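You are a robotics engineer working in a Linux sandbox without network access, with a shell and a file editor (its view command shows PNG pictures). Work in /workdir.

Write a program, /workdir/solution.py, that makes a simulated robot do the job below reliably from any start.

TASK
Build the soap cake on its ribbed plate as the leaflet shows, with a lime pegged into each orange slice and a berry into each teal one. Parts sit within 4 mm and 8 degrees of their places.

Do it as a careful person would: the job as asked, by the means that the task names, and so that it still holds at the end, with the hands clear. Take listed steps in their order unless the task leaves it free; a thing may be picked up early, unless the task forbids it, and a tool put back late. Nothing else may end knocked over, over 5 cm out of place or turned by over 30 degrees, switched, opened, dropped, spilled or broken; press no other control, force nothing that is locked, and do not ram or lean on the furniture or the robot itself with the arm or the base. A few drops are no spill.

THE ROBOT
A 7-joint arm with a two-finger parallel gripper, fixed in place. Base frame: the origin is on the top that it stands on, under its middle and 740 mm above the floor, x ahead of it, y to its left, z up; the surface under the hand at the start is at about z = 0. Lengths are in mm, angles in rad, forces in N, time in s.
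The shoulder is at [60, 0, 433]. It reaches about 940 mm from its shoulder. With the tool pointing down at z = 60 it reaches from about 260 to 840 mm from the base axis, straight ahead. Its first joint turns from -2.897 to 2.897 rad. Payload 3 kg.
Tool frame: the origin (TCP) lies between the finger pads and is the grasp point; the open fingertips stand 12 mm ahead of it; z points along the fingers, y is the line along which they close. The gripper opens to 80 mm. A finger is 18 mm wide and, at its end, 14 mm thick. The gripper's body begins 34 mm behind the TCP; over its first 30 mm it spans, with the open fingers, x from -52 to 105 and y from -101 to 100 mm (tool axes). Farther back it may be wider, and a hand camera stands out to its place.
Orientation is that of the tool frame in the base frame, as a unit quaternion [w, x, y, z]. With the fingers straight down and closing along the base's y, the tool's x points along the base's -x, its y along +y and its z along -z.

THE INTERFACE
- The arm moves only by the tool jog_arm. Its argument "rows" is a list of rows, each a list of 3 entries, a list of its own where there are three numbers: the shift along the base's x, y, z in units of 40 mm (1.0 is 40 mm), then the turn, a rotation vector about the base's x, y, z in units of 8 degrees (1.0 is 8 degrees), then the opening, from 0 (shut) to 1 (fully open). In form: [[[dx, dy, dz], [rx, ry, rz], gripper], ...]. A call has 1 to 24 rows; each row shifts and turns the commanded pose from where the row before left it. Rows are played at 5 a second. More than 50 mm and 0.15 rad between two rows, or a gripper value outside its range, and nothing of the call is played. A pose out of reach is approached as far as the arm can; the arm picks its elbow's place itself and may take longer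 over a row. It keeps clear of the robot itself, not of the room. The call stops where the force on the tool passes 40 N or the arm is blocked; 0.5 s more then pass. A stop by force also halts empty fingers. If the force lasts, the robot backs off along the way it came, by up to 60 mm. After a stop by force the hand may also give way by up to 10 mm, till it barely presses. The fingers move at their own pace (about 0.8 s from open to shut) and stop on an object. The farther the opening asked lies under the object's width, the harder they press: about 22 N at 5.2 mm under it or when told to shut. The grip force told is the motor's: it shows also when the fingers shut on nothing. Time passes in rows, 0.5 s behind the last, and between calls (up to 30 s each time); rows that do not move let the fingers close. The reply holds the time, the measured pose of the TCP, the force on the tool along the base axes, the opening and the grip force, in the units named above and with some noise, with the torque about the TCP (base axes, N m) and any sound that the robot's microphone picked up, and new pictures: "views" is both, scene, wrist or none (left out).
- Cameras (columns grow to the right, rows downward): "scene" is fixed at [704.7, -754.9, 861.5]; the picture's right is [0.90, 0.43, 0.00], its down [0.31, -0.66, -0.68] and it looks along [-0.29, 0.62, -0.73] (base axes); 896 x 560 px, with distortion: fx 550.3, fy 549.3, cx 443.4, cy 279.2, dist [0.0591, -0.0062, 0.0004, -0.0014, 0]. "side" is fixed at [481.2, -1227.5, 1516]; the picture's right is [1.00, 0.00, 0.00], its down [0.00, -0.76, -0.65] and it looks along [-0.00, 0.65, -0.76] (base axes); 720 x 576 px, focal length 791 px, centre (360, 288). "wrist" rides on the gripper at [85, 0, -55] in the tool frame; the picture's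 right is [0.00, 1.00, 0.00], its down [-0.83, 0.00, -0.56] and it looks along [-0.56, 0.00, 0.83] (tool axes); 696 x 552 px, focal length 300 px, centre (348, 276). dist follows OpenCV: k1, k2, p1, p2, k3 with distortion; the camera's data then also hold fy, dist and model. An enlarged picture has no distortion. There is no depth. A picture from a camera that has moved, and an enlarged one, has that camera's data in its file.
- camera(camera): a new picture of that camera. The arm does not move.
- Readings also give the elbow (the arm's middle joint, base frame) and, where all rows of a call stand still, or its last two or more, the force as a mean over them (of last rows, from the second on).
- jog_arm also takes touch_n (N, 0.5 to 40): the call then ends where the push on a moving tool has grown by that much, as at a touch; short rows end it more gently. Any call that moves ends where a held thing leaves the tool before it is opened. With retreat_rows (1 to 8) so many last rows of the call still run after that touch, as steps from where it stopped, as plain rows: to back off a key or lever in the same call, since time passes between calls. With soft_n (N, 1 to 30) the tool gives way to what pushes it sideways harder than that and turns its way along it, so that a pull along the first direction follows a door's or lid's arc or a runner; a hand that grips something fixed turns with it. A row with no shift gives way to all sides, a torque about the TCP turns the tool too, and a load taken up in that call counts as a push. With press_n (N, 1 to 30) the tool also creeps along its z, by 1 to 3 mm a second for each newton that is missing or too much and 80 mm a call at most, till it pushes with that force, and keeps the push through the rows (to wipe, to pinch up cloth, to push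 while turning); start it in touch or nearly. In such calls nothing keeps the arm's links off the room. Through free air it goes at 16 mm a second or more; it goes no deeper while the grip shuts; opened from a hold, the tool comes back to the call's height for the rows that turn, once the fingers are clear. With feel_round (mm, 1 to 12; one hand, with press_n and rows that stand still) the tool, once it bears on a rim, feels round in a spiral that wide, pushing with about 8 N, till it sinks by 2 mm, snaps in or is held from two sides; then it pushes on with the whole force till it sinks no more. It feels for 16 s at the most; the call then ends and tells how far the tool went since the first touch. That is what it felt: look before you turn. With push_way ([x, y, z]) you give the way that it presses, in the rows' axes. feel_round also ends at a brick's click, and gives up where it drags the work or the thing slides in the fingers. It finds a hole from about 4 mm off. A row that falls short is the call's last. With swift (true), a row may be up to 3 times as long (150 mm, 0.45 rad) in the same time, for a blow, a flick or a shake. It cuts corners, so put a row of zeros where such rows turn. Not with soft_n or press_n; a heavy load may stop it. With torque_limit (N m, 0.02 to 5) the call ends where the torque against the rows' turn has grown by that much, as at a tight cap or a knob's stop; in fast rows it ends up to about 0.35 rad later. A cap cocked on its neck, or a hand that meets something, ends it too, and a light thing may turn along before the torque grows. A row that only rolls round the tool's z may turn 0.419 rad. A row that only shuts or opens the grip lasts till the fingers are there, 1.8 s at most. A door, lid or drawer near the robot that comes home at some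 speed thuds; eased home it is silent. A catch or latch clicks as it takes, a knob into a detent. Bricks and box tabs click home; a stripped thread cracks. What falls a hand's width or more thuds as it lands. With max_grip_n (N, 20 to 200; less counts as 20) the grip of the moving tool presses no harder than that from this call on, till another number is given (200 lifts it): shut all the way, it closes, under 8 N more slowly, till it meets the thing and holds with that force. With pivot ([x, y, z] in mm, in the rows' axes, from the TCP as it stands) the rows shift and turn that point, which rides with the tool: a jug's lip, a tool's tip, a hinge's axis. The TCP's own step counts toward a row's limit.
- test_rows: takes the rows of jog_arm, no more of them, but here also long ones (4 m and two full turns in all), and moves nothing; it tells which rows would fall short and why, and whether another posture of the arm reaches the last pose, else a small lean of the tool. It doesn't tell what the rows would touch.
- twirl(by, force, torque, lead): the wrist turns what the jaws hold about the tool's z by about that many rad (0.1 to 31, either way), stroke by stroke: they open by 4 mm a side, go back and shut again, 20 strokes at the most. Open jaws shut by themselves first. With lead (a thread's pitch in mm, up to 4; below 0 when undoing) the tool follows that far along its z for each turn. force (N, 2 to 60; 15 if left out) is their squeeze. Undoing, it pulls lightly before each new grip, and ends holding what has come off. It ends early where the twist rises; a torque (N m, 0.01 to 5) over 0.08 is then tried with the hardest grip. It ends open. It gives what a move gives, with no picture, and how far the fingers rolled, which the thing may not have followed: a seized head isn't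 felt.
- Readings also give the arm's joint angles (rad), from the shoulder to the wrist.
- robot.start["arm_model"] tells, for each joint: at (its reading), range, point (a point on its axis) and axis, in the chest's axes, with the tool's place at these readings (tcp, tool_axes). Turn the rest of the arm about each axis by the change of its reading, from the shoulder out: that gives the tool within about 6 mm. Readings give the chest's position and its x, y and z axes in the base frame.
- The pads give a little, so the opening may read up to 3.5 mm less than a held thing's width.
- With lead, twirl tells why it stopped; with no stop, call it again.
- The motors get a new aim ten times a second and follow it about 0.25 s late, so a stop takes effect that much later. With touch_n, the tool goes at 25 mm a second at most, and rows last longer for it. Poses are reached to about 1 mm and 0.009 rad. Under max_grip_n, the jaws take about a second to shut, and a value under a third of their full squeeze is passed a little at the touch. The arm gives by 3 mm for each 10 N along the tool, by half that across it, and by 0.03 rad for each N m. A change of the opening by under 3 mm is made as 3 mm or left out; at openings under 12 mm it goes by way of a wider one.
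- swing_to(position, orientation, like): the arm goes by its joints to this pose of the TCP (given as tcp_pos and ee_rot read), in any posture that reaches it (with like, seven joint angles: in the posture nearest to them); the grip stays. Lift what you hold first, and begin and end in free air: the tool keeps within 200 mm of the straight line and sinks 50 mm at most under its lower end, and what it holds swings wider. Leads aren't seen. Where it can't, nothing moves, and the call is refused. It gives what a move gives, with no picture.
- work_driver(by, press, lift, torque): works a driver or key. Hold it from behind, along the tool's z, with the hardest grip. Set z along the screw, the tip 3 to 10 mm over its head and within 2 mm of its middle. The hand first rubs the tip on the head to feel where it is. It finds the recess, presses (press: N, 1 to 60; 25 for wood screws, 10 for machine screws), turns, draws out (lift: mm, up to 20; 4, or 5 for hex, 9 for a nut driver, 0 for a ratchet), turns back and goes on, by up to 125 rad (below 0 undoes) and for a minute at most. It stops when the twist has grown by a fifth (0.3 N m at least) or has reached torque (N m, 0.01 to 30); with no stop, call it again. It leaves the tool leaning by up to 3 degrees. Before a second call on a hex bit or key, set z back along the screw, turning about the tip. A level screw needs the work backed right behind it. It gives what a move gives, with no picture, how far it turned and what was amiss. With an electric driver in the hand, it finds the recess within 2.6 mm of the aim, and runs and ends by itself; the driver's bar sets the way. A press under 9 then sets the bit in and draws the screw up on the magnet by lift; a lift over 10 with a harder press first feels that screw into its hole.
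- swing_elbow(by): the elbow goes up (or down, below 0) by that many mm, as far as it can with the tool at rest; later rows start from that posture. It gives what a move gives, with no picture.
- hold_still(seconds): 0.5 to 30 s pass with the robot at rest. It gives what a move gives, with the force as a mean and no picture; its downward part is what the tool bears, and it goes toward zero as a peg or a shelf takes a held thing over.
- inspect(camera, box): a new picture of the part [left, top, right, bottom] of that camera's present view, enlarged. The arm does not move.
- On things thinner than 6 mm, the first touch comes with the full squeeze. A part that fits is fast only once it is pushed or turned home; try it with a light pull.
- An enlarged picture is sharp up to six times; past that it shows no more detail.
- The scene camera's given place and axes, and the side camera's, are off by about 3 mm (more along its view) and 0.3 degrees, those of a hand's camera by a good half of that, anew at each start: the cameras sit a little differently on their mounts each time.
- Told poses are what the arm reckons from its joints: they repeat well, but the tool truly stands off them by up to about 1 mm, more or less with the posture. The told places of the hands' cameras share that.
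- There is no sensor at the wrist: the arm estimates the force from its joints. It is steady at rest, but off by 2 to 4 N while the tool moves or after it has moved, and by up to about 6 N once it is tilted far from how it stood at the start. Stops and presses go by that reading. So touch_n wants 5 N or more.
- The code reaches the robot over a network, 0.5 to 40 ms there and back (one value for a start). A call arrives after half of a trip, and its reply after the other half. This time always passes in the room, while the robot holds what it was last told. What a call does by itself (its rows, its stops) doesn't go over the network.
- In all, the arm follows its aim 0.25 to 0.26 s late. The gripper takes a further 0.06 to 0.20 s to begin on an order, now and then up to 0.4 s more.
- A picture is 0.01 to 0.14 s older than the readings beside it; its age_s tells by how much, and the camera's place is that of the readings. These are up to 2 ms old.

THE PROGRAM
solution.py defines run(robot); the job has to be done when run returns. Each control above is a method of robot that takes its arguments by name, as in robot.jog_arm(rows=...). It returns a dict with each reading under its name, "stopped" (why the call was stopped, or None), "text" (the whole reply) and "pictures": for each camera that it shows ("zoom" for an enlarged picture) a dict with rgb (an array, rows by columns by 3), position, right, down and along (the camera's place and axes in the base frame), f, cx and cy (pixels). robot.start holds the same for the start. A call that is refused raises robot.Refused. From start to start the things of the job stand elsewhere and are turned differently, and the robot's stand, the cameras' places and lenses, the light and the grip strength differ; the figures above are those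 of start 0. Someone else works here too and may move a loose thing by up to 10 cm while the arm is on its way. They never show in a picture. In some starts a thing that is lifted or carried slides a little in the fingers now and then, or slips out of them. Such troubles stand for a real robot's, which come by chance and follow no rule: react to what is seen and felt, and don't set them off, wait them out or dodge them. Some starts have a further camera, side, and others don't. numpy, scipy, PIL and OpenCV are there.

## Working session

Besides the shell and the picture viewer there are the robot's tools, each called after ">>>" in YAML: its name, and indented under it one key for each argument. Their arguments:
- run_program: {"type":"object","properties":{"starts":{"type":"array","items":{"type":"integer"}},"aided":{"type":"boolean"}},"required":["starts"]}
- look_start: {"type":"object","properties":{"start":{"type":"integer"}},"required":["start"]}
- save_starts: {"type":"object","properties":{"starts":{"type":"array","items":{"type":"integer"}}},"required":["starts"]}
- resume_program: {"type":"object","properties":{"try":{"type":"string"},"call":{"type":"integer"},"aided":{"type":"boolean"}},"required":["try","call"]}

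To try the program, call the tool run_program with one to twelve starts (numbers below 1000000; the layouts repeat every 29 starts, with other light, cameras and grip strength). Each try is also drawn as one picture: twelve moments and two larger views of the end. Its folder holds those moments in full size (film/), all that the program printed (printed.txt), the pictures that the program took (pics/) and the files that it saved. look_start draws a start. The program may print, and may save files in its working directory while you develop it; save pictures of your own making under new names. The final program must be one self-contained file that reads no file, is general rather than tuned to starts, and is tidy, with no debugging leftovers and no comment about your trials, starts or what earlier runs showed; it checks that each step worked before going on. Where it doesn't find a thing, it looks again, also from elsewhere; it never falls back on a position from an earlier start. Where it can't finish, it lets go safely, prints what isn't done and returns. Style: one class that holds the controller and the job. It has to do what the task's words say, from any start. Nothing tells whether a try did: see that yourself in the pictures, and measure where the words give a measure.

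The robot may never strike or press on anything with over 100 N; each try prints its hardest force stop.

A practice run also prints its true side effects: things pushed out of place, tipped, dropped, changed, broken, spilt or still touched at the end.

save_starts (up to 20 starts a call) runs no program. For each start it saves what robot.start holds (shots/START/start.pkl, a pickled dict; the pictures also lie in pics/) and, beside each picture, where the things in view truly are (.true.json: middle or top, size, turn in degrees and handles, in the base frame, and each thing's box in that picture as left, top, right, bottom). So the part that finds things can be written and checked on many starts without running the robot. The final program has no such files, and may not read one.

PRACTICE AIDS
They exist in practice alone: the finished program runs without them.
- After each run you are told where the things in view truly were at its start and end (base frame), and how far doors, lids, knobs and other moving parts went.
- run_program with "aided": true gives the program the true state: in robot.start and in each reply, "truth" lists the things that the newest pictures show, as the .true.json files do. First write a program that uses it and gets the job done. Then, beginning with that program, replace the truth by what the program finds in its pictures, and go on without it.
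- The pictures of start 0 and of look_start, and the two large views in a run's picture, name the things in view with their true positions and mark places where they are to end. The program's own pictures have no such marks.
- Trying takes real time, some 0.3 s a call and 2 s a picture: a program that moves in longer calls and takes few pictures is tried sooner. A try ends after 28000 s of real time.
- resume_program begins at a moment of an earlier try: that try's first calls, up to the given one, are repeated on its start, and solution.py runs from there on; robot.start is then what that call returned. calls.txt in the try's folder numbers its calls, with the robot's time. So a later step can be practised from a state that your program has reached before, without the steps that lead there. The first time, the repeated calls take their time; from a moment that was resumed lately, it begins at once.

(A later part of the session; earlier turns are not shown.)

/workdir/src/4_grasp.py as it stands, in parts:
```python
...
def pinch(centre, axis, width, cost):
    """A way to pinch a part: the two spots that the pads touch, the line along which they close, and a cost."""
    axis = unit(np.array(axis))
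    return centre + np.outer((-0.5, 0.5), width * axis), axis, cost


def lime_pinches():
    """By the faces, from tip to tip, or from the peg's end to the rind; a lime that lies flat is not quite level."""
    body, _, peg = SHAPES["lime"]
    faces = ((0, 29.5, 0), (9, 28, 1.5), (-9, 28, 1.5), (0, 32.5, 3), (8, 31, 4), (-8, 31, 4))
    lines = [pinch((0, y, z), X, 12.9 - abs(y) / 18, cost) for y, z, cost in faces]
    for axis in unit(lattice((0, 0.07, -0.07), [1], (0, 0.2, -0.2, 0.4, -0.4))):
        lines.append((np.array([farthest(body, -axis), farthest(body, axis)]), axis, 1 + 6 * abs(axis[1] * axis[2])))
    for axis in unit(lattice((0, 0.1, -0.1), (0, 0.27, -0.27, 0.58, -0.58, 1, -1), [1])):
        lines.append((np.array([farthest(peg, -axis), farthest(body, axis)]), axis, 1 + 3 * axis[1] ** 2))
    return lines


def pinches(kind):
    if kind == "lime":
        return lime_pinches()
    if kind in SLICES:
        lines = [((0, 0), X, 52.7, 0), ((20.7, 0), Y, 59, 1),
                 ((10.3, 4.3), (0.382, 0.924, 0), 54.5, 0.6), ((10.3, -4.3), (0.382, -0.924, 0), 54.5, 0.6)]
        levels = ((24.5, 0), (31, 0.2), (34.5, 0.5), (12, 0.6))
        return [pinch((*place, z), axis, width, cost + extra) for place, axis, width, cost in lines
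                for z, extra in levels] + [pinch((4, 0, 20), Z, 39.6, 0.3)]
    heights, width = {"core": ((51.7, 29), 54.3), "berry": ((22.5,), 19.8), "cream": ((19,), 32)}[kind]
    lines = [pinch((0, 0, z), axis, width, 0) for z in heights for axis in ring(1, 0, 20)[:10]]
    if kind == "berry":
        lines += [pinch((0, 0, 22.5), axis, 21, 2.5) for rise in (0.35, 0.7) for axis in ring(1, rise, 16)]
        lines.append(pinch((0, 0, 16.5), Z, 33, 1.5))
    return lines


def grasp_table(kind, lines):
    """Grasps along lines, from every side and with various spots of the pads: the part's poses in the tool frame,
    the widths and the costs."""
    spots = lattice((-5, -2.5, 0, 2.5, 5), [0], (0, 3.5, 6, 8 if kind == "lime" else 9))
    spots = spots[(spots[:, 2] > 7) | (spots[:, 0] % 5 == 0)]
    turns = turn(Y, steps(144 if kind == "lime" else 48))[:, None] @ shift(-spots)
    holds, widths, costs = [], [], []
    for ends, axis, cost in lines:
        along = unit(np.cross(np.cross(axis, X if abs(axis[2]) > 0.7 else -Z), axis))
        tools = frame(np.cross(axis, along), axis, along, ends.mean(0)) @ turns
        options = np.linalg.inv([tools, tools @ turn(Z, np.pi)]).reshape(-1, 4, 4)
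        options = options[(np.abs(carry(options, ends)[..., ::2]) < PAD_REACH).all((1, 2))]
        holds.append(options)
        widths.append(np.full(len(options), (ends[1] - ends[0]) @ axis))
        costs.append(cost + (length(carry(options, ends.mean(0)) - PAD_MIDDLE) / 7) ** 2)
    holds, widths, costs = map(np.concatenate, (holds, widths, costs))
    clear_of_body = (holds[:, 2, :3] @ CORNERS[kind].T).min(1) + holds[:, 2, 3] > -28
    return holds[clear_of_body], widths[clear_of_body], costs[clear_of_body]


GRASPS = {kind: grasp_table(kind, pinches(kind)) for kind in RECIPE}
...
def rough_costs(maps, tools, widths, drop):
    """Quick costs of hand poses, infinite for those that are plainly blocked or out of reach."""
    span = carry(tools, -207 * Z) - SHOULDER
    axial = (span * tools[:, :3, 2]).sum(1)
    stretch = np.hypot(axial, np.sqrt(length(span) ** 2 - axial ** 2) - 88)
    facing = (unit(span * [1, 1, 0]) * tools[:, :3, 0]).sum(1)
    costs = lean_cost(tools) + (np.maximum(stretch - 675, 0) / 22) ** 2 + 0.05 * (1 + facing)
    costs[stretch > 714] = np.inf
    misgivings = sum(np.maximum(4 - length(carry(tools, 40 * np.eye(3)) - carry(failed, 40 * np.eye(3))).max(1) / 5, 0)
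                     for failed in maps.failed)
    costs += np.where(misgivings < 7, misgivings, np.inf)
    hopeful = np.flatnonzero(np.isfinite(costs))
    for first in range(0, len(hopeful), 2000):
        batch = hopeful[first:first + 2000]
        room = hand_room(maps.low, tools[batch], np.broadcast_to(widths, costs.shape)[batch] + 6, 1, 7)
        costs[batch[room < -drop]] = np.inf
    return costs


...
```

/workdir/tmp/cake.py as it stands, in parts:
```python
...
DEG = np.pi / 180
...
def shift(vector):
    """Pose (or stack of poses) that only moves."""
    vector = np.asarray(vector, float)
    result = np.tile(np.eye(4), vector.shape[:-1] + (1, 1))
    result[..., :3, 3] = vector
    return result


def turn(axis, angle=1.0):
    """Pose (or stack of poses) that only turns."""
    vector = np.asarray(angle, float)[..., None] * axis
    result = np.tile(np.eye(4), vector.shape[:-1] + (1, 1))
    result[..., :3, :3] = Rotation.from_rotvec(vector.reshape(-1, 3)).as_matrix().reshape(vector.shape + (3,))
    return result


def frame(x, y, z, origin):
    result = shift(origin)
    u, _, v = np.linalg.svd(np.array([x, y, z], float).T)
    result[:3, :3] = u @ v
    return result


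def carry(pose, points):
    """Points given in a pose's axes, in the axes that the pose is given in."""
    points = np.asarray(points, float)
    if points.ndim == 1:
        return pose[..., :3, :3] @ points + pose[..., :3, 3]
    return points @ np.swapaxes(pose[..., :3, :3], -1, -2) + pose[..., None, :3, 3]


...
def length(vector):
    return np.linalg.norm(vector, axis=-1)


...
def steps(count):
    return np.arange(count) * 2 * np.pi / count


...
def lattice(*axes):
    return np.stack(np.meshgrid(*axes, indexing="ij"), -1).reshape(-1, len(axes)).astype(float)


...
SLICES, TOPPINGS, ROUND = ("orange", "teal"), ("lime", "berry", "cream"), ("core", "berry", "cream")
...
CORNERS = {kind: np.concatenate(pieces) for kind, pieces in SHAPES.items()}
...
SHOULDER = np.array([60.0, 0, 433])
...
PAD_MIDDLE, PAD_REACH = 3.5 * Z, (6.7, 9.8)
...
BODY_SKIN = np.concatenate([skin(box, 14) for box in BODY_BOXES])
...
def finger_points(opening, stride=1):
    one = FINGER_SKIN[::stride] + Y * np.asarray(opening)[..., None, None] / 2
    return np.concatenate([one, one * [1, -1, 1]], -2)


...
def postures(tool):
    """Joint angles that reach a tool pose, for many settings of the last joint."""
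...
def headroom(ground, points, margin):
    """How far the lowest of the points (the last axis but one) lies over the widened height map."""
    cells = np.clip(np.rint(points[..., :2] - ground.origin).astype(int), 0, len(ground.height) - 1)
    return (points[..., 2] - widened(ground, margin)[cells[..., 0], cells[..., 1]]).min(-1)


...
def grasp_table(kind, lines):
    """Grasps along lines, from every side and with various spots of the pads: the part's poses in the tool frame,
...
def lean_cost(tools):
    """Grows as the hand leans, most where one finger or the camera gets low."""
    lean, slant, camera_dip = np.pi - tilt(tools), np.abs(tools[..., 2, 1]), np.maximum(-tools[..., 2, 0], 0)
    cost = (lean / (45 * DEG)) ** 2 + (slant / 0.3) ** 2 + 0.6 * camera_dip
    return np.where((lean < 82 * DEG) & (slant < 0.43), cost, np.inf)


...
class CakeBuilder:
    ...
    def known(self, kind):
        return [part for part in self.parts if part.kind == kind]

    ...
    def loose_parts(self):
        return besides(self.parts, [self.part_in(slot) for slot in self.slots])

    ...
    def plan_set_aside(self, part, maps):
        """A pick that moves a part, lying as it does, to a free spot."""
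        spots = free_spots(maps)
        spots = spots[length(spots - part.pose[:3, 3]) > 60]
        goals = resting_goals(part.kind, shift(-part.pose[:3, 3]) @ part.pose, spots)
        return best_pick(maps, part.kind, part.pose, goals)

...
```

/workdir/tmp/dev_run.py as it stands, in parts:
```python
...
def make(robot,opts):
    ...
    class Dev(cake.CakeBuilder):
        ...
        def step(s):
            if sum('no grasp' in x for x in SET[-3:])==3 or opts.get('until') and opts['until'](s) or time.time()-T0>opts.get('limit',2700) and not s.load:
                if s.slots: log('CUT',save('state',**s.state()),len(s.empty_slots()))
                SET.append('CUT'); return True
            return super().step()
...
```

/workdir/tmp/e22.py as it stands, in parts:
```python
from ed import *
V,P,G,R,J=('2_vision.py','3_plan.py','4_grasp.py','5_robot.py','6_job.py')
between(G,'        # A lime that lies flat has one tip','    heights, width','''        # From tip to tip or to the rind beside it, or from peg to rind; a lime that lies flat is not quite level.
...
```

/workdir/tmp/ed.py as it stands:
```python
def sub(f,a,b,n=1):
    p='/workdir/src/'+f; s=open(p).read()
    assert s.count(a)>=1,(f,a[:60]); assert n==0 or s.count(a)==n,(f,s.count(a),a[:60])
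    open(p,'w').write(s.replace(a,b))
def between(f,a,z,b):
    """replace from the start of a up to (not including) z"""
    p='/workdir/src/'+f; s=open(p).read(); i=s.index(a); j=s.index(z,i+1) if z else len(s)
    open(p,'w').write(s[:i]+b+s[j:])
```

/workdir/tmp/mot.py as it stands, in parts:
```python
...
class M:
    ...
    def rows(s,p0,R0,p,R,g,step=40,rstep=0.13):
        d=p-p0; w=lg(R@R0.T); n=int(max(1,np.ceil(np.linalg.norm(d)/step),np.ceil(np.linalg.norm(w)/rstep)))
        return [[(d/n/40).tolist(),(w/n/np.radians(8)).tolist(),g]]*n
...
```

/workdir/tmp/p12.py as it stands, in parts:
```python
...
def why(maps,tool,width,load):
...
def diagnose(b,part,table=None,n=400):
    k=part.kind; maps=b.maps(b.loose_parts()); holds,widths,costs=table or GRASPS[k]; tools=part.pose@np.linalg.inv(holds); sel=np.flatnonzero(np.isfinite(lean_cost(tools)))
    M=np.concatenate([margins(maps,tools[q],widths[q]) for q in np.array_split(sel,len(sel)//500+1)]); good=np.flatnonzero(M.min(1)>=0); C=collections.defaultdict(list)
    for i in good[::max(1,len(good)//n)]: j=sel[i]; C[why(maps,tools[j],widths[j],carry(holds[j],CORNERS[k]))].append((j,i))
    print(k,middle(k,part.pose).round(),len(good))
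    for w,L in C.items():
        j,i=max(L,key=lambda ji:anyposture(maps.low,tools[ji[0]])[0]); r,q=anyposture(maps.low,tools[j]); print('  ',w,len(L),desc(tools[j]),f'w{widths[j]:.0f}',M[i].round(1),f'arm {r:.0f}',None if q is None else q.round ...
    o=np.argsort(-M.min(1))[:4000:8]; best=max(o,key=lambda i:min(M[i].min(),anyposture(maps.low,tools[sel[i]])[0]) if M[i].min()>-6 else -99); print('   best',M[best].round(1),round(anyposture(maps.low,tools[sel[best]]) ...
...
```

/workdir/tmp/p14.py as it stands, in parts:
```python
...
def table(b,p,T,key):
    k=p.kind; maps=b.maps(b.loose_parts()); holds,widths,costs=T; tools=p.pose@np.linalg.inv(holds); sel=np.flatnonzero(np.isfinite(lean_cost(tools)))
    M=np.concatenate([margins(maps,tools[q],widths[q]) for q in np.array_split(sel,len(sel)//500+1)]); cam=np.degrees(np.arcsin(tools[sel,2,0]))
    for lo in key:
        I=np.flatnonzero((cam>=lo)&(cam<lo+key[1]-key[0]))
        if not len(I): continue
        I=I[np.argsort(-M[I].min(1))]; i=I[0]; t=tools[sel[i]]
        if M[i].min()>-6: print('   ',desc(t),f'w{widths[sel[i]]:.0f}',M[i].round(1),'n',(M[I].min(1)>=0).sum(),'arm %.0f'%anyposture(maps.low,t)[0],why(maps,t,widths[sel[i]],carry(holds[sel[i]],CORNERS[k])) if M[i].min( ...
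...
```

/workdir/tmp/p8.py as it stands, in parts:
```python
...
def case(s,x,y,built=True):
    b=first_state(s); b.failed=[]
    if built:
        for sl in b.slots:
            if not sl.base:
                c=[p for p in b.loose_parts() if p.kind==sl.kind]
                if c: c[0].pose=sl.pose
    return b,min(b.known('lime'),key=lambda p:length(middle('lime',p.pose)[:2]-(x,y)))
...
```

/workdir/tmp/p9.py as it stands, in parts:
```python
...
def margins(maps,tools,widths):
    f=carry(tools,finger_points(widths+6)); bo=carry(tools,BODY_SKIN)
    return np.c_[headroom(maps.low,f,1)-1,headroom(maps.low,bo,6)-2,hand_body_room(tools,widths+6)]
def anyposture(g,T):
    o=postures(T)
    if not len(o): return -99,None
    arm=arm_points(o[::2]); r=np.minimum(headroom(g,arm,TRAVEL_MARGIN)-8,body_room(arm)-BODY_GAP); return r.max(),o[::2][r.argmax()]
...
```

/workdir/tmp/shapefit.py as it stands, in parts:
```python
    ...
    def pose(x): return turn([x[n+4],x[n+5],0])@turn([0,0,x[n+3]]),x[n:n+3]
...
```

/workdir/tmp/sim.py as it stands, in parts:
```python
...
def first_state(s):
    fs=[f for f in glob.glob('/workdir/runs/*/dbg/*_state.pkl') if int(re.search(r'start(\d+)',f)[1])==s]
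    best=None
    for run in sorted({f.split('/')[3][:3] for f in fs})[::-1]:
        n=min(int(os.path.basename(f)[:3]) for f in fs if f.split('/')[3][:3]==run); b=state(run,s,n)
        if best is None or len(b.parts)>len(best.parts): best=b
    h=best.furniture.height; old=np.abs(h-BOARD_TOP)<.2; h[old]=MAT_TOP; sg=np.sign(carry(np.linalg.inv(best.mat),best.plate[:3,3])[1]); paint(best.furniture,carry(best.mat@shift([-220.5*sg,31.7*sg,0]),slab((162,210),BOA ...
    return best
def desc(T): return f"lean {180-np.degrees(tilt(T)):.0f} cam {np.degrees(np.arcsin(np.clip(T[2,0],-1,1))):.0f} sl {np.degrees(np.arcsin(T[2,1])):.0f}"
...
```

```bash
cd /workdir/tmp && python - <<'E'
from ed import *
between('4_grasp.py','def pinches(kind):','    heights, width =','''def slice_pinches():
    """From the narrow end to the arc, across the wide end, from a flank to a corner, corner to corner, or upright."""
    lines = [pinch((4, 0, 20), Z, 39.6, 0.3)]
    for z, extra in ((24.5, 0), (31, 0.2), (34.5, 0.5), (12, 0.6)):
        lines += [pinch((0, 0, z), X, 52.7, extra), pinch((20.7, 0, z), Y, 59, 1 + extra)]
        for side in (1, -1):
            corners = np.array([(-26.4, -10.05 * side, z), (20.7, 29.5 * side, z)])
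            lines.append(pinch((10.3, 4.3 * side, z), (0.382, 0.924 * side, 0), 54.5, 0.6 + extra))
            lines += [(corners, carry(turn(Z, side * angle * DEG), X), cost + extra)
                      for angle, cost in ((40, 4), (47, 5.5))]
    return lines


def pinches(kind):
    if kind == "lime":
        return lime_pinches()
    if kind in SLICES:
        return slice_pinches()
''')
sub('4_grasp.py','(8, 31, 4), (-8, 31, 4))','(8, 31, 4), (-8, 31, 4),\n             (15, 26, 6), (-15, 26, 6))')
E
sh build.sh; (python sim.py 28 21 3 > s1.txt 2>&1 &  python sim.py 1 8 23 > s2.txt 2>&1; wait); cat s1.txt s2.txt
```

```text
   berry [507  87  19] t90 c3.0 w21/47 [lean 0 cam -0] -> [682 105] t90 [lean 0 cam -0] up 0.0 1s
   FAIL no grasp for any orange part [(array([871., 257.,  28.]), 0)] 0s
   missing orange
   lime [541 -16  25] t0 c8.3 w12/18 [lean 25 cam 25] -> cake t0 [lean 25 cam 25] up 0.0 1s
   lime [195  86  16] t0 c6.4 w46/60 [lean 20 cam -20] -> cake t5 [lean 15 cam -15] up 4.4 6s
28 moves 21 left 0 29 s
   berry [404  -5  27] t179 c0.5 w20/30 [lean 1 cam 1] -> [ 434 -195] t179 [lean 1 cam 1] up 0.0 1s
   orange [840 332  25] t20 c6.0 w54/80 [lean 40 cam 36 sl 14] -> cake t0 [lean 53 cam 53] up 0.0 0s
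   lime [ 471 -131   15] t100 c1.8 w46/60 [lean 5 cam 5] -> [580 296] t94 [lean 11 cam 11] up 0.0 12s
   lime [569 285  17] t94 c6.1 w46/72 [lean 12 cam -11] -> cake t5 [lean 78 cam 77] up 3.6 1s
   lime [245  61   9] t85 c5.4 w32/58 [lean 15 cam 14 sl 1] -> [569 269] t94 [lean 35 cam 35 sl -3] up 2.2 13s
   lime [569 285  17] t94 c6.5 w46/72 [lean 12 cam -11] -> cake t5 [lean 78 cam 77] up 3.6 1s
   lime [ 505 -144   25] t0 c4.4 w46/54 [lean 23 cam 23] -> cake t0 [lean 22 cam 23] up 5.2 3s
   FAIL no grasp for any lime part [(array([167., -37.,  17.]), 0)] 14s
   missing lime
   berry [ 434 -195   26] t180 c4.7 w20/34 [lean 15 cam -15] -> [557 297] t111 [lean 54 cam 54] up 1.2 6s
21 moves 26 left 0 70 s
   orange [878 204  29] t0 c5.5 w54/80 [lean 38 cam 38] -> cake t0 [lean 38 cam 38] up 0.0 0s
   teal [709  86  30] t0 c7.6 w59/80 [lean 22 cam 22] -> cake t0 [lean 22 cam 22] up 7.5 3s
3 moves 18 left 0 21 s
   orange [838 333  24] t17 c7.4 w54/80 [lean 42 cam 39 sl 12] -> cake t0 [lean 53 cam 53] up 0.0 0s
   lime [172 -66  26] t0 c6.5 w45/59 [lean 41 cam 39 sl 11] -> [570 282] t0 [lean 41 cam 39 sl 11] up 1.5 11s
   SWIVEL [175.  12.  16.] by -30 open 41 [lean 17 cam -17 sl 0] 14s
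   berry [200  79  10] t90 c4.8 w21/47 [lean 30 cam 30] -> [619 226] t65 [lean 17 cam 9 sl 14] up 1.3 10s
1 moves 21 left 0 53 s
   orange [837 333  26] t11 c6.7 w54/68 [lean 34 cam 34 sl 3] -> cake t0 [lean 45 cam 45] up 0.0 0s
   lime [ 444 -207   25] t0 c7.2 w12/20 [lean 62 cam 62] -> cake t0 [lean 63 cam 63] up 0.0 1s
   lime [ 192 -126   25] t0 c5.9 w46/52 [lean 25 cam 25] -> cake t0 [lean 25 cam 25] up 5.1 5s
   SWIVEL [187.  11.  15.] by -42 open 68 [lean 13 cam -13 sl 0] 17s
8 moves 20 left 0 45 s
   lime [439  27  17] t95 c2.8 w32/42 [lean 2 cam 1 sl 1] -> [563 302] t95 [lean 2 cam 1 sl 1] up 0.0 1s
   core [855 318  38] t0 c3.6 w54/80 [lean 38 cam 38] -> [ 361 -273] t0 [lean 38 cam 38] up 0.0 1s
   orange [812 398  29] t0 c6.7 w54/80 [lean 37 cam 37] -> cake t0 [lean 38 cam 38] up 0.0 0s
   teal [823 166  29] t0 c7.1 w59/80 [lean 30 cam 30] -> cake t0 [lean 30 cam 30] up 7.6 2s
   lime [576 292  17] t94 c1.2 w32/58 [lean 2 cam 1 sl -2] -> [ 372 -262] t94 [lean 2 cam 1 sl -2] up 0.0 12s
   lime [ 361 -273   17] t94 c6.2 w46/72 [lean 12 cam -11] -> cake t5 [lean 78 cam 77] up 3.6 1s
23 moves 22 left 0 32 s
```

```bash
cd /workdir/tmp && cat > p15.py <<'E'
from p12 import *
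b=first_state(28); b.failed=[]; p=min(b.known('orange'),key=lambda p:length(p.pose[:2,3]-(871,257)))
maps=b.maps(b.loose_parts()); g=maps.low
for al in (-58,-52,-47,-40,-33,-22,-12,12,22,33):
  side=np.sign(al); u=carry(turn(Z,al*DEG),X); rim=CORNERS['orange'][:11]*[1,1,0]
  L=[(np.array([rim[(rim@u).argmin()],rim[(rim@u).argmax()]])+Z*z,u,0) for z in (24.5,31,34.5)]
  holds,widths,costs=grasp_table('orange',L)
  if not len(holds): print(al,'none'); continue
  tools=p.pose@np.linalg.inv(holds); sel=np.flatnonzero(np.isfinite(lean_cost(tools))); rows=[]
  for j in sel:
    span = carry(tools[j], -207 * Z) - SHOULDER; ax=span@tools[j][:3,2]; st=np.hypot(ax,np.sqrt(span@span-ax**2)-88)
    if st>725: continue
    f=carry(tools[j],finger_points(widths[j]+6)); bo=carry(tools[j],BODY_SKIN)
    if headroom(g,f,1)>1:
        m=max([k for k in (0,2,4,6) if headroom(g,bo,k)>2] or [-1])
        rows.append((m,round(st),desc(tools[j]),round(widths[j]),len(postures(tools[j])),round(anyposture(g,tools[j])[0])))
  rows.sort(key=lambda r:(-r[0],r[1])); print(al,len(rows),rows[:1],min(rows,key=lambda r:r[1]) if rows else '')
E
timeout 500 python p15.py
```

```text
-58 0 [] 
-52 0 [] 
-47 2 [(6, 724, 'lean 38 cam -38 sl 0', 61, 0, -99)] (6, 724, 'lean 38 cam -38 sl 0', 61, 0, -99)
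-40 44 [(4, 724, 'lean 30 cam -30 sl 0', 61, 0, -99)] (2, 712, 'lean 45 cam 45 sl -0', 61, 33, 35)
-33 2 [(-1, 718, 'lean 38 cam -38 sl 0', 61, 16, 35)] (-1, 718, 'lean 38 cam -38 sl 0', 61, 16, 35)
-22 0 [] 
-12 26 [(-1, 710, 'lean 45 cam -45 sl 0', 55, 59, 35)] (-1, 710, 'lean 45 cam -45 sl 0', 55, 59, 35)
12 76 [(-1, 706, 'lean 60 cam -60 sl -0', 55, 15, -1)] (-1, 706, 'lean 60 cam -60 sl -0', 55, 15, -1)
22 24 [(-1, 709, 'lean 60 cam -60 sl -0', 58, 13, -50)] (-1, 709, 'lean 60 cam -60 sl -0', 58, 13, -50)
33 84 [(-1, 718, 'lean 53 cam -53 sl -0', 61, 1, -74)] (-1, 718, 'lean 53 cam -53 sl -0', 61, 1, -74)
```

```bash
cd /workdir/tmp && cat > p15.py <<'E'
from p12 import *
b=first_state(28); b.failed=[]; p=min(b.known('orange'),key=lambda p:length(p.pose[:2,3]-(871,257)))
maps=b.maps(b.loose_parts()); g=maps.low; rng=np.random.default_rng(0)
for al in (-50,-47,-44,-40,-36):
  u=carry(turn(Z,al*DEG),X); rim=CORNERS['orange'][:11]*[1,1,0]; rows=[]
  for z in (24.5,31,34.5,37):
    ends=np.array([rim[(rim@u).argmin()],rim[(rim@u).argmax()]])+Z*z; N=6000
    along=-Z; T=frame(np.cross(u,along),u,along,ends.mean(0))@turn(Y,rng.uniform(-70,70,N)*DEG)@shift(-np.c_[rng.uniform(-7,7,N),np.zeros(N),rng.uniform(5,10,N)])
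    T=np.concatenate([T,T@turn(Z,np.pi)]); T=T[(np.abs(carry(np.linalg.inv(T),ends)[...,::2])<PAD_REACH).all((1,2))]; tools=p.pose@T
    span = carry(tools, -207 * Z) - SHOULDER; ax=(span*tools[:,:3,2]).sum(1); st=np.hypot(ax,np.sqrt(length(span)**2-ax**2)-88)
    tools,st=tools[st<718],st[st<718]
    if not len(st): continue
    m=sum((headroom(g,carry(tools,BODY_SKIN),k)>2)*1 for k in range(0,9))-1
    rows+=[(int(a),round(s),z,desc(t)) for a,s,t in zip(m,st,tools)]
  rows.sort(key=lambda r:(-r[0],r[1])); print(al,len(rows),rows[:1],[r for r in rows if r[1]<=714][:1],[r for r in rows if r[1]<=711][:1])
E
timeout 500 python p15.py; sed -n '/^def paint/,/^def with_parts/p' cake.py | head -50
```

```text
-50 24 [(8, 718, 37, 'lean 59 cam 59 sl -0')] [] []
-47 978 [(8, 715, 37, 'lean 59 cam 59 sl -0')] [] []
-44 3162 [(8, 712, 37, 'lean 56 cam 56 sl -0')] [(8, 712, 37, 'lean 56 cam 56 sl -0')] []
-40 8364 [(4, 712, 37, 'lean 40 cam -40 sl 0')] [(4, 712, 37, 'lean 40 cam -40 sl 0')] [(3, 710, 37, 'lean 49 cam 49 sl -0')]
-36 3904 [(1, 716, 37, 'lean 43 cam -43 sl 0')] [(-1, 711, 37, 'lean 49 cam -49 sl 0')] [(-1, 711, 37, 'lean 49 cam -49 sl 0')]
def paint(ground, corners):
    """Raises a height map to the top of a convex piece."""
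    low = np.maximum(np.floor(corners.min(0)[:2] - ground.origin).astype(int), 0)
    high = np.minimum(np.ceil(corners.max(0)[:2] - ground.origin).astype(int) + 1, ground.height.shape)
    if (high <= low).any():
        return
    x, y = np.ogrid[low[0]:high[0], low[1]:high[1]]
    x, y = x + ground.origin[0], y + ground.origin[1]
    top, bottom = np.full(high - low, corners[:, 2].max()), np.full(high - low, -1e3)
    for a, b, c, d in np.unique(ConvexHull(corners).equations.round(4), axis=0):
        level = -(a * x + b * y + d) / (c if abs(c) > 1e-3 else 1e-3)
        top, bottom = (top, np.maximum(bottom, level)) if c < -1e-3 else (np.minimum(top, level), bottom)
    window = ground.height[low[0]:high[0], low[1]:high[1]]
    window[:] = np.where(top >= bottom - 0.5, np.maximum(window, top), window)


def widened(ground, margin):
    """The height map with everything on it grown sideways by a margin."""
    if margin not in ground.grown:
        disc = cv2.getStructuringElement(cv2.MORPH_ELLIPSE, (2 * margin + 1,) * 2)
        ground.grown[margin] = cv2.dilate(ground.height, disc)
    return ground.grown[margin]


def headroom(ground, points, margin):
    """How far the lowest of the points (the last axis but one) lies over the widened height map."""
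    cells = np.clip(np.rint(points[..., :2] - ground.origin).astype(int), 0, len(ground.height) - 1)
    return (points[..., 2] - widened(ground, margin)[cells[..., 0], cells[..., 1]]).min(-1)


def blank_ground(centre, level):
    """A flat height map, a cell to the mm."""
    return Record(origin=np.round(centre[:2]) - 750, height=np.full((1500, 1500), level, np.float32), grown={})


def with_parts(ground, parts):
```

```bash
cd /workdir/tmp && python - <<'E'
from ed import *
between('4_grasp.py','def slice_pinches():','def pinches(kind):','''def slice_pinches():
    """Top to bottom, across the wide end, from the narrow end or a flank to the far side, or corner to corner."""
    lines = [pinch((4, 0, 20), Z, 39.6, 0.3)]
    for z, extra in ((24.5, 0), (31, 0.2), (34.5, 0.5), (12, 0.6)):
        lines += [pinch((0, 0, z), X, 52.7, extra), pinch((20.7, 0, z), Y, 59, 1 + extra)]
        lines += [pinch((10.3, 4.3 * side, z), (0.382, 0.924 * side, 0), 54.5, 0.6 + extra) for side in (1, -1)]
    for side, z, angle in lattice((1, -1), (28, 36), (37, 40, 43)):
        corners = np.array([(-26.4, -10.05 * side, z), (20.7, 29.5 * side, z)])
        lines.append((corners, carry(turn(Z, side * angle * DEG), X), 6))
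    return lines


''')
sub('4_grasp.py','costs[stretch > 714]','costs[stretch > 716]')
E
sh build.sh; cat > p16.py <<'E'
from p14 import *
b=first_state(28); b.failed=[]; p=min(b.known('orange'),key=lambda p:length(p.pose[:2,3]-(871,257)))
r=b.plan_set_aside(p,b.maps(b.loose_parts())); print(r and (r.cost,desc(r.tool),r.width,r.opening,r.way,r.hover))
b,p=case(21,167,-37,False); diagnose(b,p); table(b,p,GRASPS['lime'],range(-40,80,5))
E
python p16.py
```

```text
None
lime [167. -37.  17.] 5
   hover 0.2:- 0.6:3.9 1.2:4.2 1 lean 27 cam -27 sl 0 w12 [12.1  0.9  0.3] arm 35 [ 0.3  1.  -0.6  2.7 -1.9 -0.5 -1.4]
   hover 0.2:- 0.6:4.0 1.2:4.5 1 lean 22 cam -22 sl 0 w12 [6.3 5.  0.8] arm 35 [-0.1  0.8 -0.4  2.7 -2.  -0.2 -1.4]
   hover 0.2:- 0.6:4.1 1.2:4.6 1 lean 22 cam -22 sl 0 w12 [7.4 6.8 1.5] arm 35 [-0.1  0.8 -0.4  2.7 -2.  -0.2 -1.4]
   hover 0.2:- 0.6:3.9 1.2:4.3 1 lean 25 cam -25 sl 0 w12 [8.7 2.4 2.1] arm 35 [ 0.2  0.9 -0.6  2.7 -1.8 -0.4 -1.5]
   hover 0.2:- 0.6:4.0 1.2:4.3 1 lean 25 cam -25 sl 0 w12 [6.6 1.3 4.3] arm 35 [ 0.2  0.9 -0.6  2.7 -1.8 -0.5 -1.5]
   best [8.7 2.4 2.1] 35 lean 25 cam -25 sl 0 w12
    lean 32 cam -32 sl 0 w12 [16.6 -4.6  1.1] n 0 arm 35 
    lean 27 cam -27 sl 0 w12 [12.1  0.9  0.3] n 1 arm 35 hover 0.2:- 0.6:3.9 1.2:4.2
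    lean 25 cam -25 sl 0 w12 [8.7 2.4 2.1] n 4 arm 35 hover 0.2:- 0.6:3.9 1.2:4.3
    lean 20 cam -20 sl 0 w12 [ 8.2 12.3 -1.2] n 0 arm 35 
    lean 15 cam -15 sl 0 w12 [ 3.9 17.3 -5. ] n 0 arm 9 
    lean 10 cam -10 sl 0 w12 [ 8.8 31.7 -5. ] n 0 arm -29 
    lean 45 cam 45 sl -0 w12 [-0.3 -4.8 -5.4] n 0 arm 35 
    lean 50 cam 50 sl -0 w12 [10.4 -3.7 -2. ] n 0 arm 35 
    lean 52 cam 52 sl -0 w12 [16.6 -1.7 -3.7] n 0 arm 35 
```

```bash
cd /workdir/tmp && cat > p16.py <<'E'
from p14 import *
b=first_state(28); b.failed=[]; p=min(b.known('orange'),key=lambda p:length(p.pose[:2,3]-(871,257)))
maps=b.maps(b.loose_parts()); holds,widths,costs=GRASPS['orange']; tools=p.pose@np.linalg.inv(holds); sel=np.flatnonzero(np.isfinite(lean_cost(tools))&(costs>5.9))
span = carry(tools, -207 * Z) - SHOULDER; ax=(span*tools[:,:3,2]).sum(1); st=np.hypot(ax,np.sqrt(length(span)**2-ax**2)-88)
sel=sel[st[sel]<716]; M=margins(maps,tools[sel],widths[sel])
for i in np.argsort(-M.min(1))[:8]:
    j=sel[i]; print(desc(tools[j]),round(st[j]),M[i].round(1),np.degrees(np.arctan2(*holds[j][1,1::-1])).round(),why(maps,tools[j],widths[j],carry(holds[j],CORNERS['orange'])),anyposture(maps.low,tools[j]))
E
python p16.py
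```

```text
lean 38 cam -38 sl 0 715 [23.5 -4.8 29. ] -40.0 room (np.float64(35.0), array([ 0.6 ,  1.68, -0.68,  0.65,  0.45,  0.37,  0.56]))
lean 38 cam 38 sl -0 715 [23.5 -4.8 29. ] 140.0 room (np.float64(35.0), array([ 0.6 ,  1.68, -0.67,  0.66,  0.44,  0.37, -2.58]))
lean 45 cam 45 sl -0 712 [24.1 -5.4 29. ] 140.0 room (np.float64(35.0), array([ 0.63,  1.69, -0.72,  0.73,  0.31,  0.2 , -2.4 ]))
lean 45 cam -45 sl 0 712 [24.1 -5.9 29. ] -40.0 rough (np.float64(35.0), array([ 0.63,  1.69, -0.72,  0.73,  0.31,  0.2 ,  0.74]))
lean 45 cam 45 sl -0 713 [25.9 -6.1 29. ] 140.0 room (np.float64(35.0), array([ 0.62,  1.68, -0.7 ,  0.72,  0.27,  0.21, -2.38]))
lean 45 cam -45 sl 0 713 [25.9 -6.1 29. ] -40.0 rough (np.float64(35.0), array([ 0.62,  1.68, -0.7 ,  0.72,  0.27,  0.21,  0.76]))
lean 45 cam 45 sl -0 714 [27.7 -6.7 29. ] 140.0 room (np.float64(35.0), array([ 0.61,  1.69, -0.7 ,  0.7 ,  0.26,  0.22, -2.38]))
lean 45 cam -45 sl 0 714 [27.7 -6.7 29. ] -40.0 rough (np.float64(35.0), array([ 0.6 ,  1.68, -0.68,  0.7 ,  0.23,  0.22,  0.77]))
```

```bash
cd /workdir/tmp && python - <<'E'
from ed import *
between('4_grasp.py','    spots = lattice((-5, -2.5','    holds, widths, costs = [], [], []','''    spots = lattice((-5, -2.5, 0, 2.5, 5), [0], (0, 3.5, 6, 8) if kind == "lime" else (0, 3.5, 6, 8, 9))
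    spots = spots[(spots[:, 2] > 7) | (spots[:, 0] % 5 == 0)]
    turns = turn(Y, steps(144 if kind == "lime" else 96 if kind in SLICES else 48))[:, None] @ shift(-spots)
''')
sub('4_grasp.py','(28, 36), (37, 40, 43)','(28, 36.5), (37, 40, 43.5)')
E
sh build.sh; python p16.py; python sim.py 28 0
```

```text
lean 45 cam 45 sl -0 716 [27.5  3.  29. ] 136.0 OK (np.float64(35.0), array([ 0.59,  1.69, -0.68,  0.66,  0.1 ,  0.28, -2.21]))
lean 49 cam 49 sl -0 715 [29.2  2.7 29. ] 136.0 OK (np.float64(35.0), array([ 0.59,  1.68, -0.7 ,  0.68, -0.07,  0.22, -2.04]))
lean 49 cam 49 sl -0 714 [25.5  2.2 29. ] 136.0 OK (np.float64(35.0), array([ 0.6 ,  1.67, -0.69,  0.71, -0.08,  0.21, -2.02]))
lean 49 cam 49 sl -0 713 [21.7  2.2 29. ] 136.0 OK (np.float64(35.0), array([ 0.57,  1.64, -0.61,  0.73, -0.29,  0.21, -1.91]))
lean 45 cam 45 sl -0 714 [22.2  1.6 29. ] 136.0 OK (np.float64(35.0), array([ 0.62,  1.68, -0.71,  0.71,  0.16,  0.25, -2.23]))
lean 49 cam 49 sl -0 715 [27.4  1.6 29. ] 136.0 OK (np.float64(35.0), array([ 0.6 ,  1.69, -0.72,  0.7 , -0.02,  0.22, -2.06]))
lean 49 cam 49 sl -0 713 [23.6  1.6 29. ] 136.0 OK (np.float64(35.0), array([ 0.57,  1.65, -0.64,  0.72, -0.22,  0.21, -1.94]))
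lean 45 cam 45 sl -0 715 [25.7  1.5 29. ] 136.0 OK (np.float64(35.0), array([ 0.6 ,  1.68, -0.68,  0.68,  0.11,  0.27, -2.21]))
   berry [507  87  19] t90 c3.0 w21/47 [lean 0 cam -0] -> [682 105] t90 [lean 0 cam -0] up 0.0 1s
   core [847 351  38] t0 c4.3 w54/80 [lean 38 cam 38] -> [ 361 -203] t0 [lean 38 cam 38] up 0.0 1s
   orange [871 257  28] t0 c13.8 w61/69 [lean 49 cam 49] -> cake t0 [lean 49 cam 49] up 0.0 0s
   lime [541 -16  25] t0 c8.3 w12/18 [lean 25 cam 25] -> cake t0 [lean 25 cam 25] up 0.0 1s
   lime [195  86  16] t0 c6.4 w46/60 [lean 20 cam -20] -> cake t5 [lean 15 cam -15] up 4.4 7s
28 moves 21 left 0 37 s
0 moves 18 left 0 26 s
```

```bash
cd /workdir && sed -i "s/opts.get('limit',2700)/opts.get('limit',3600)/" tmp/dev_run.py && cp tmp/wrap_run.py solution.py && cat solution.py
```

```text
import sys; sys.path.insert(0,'/workdir/tmp')
from dev_run import run
```

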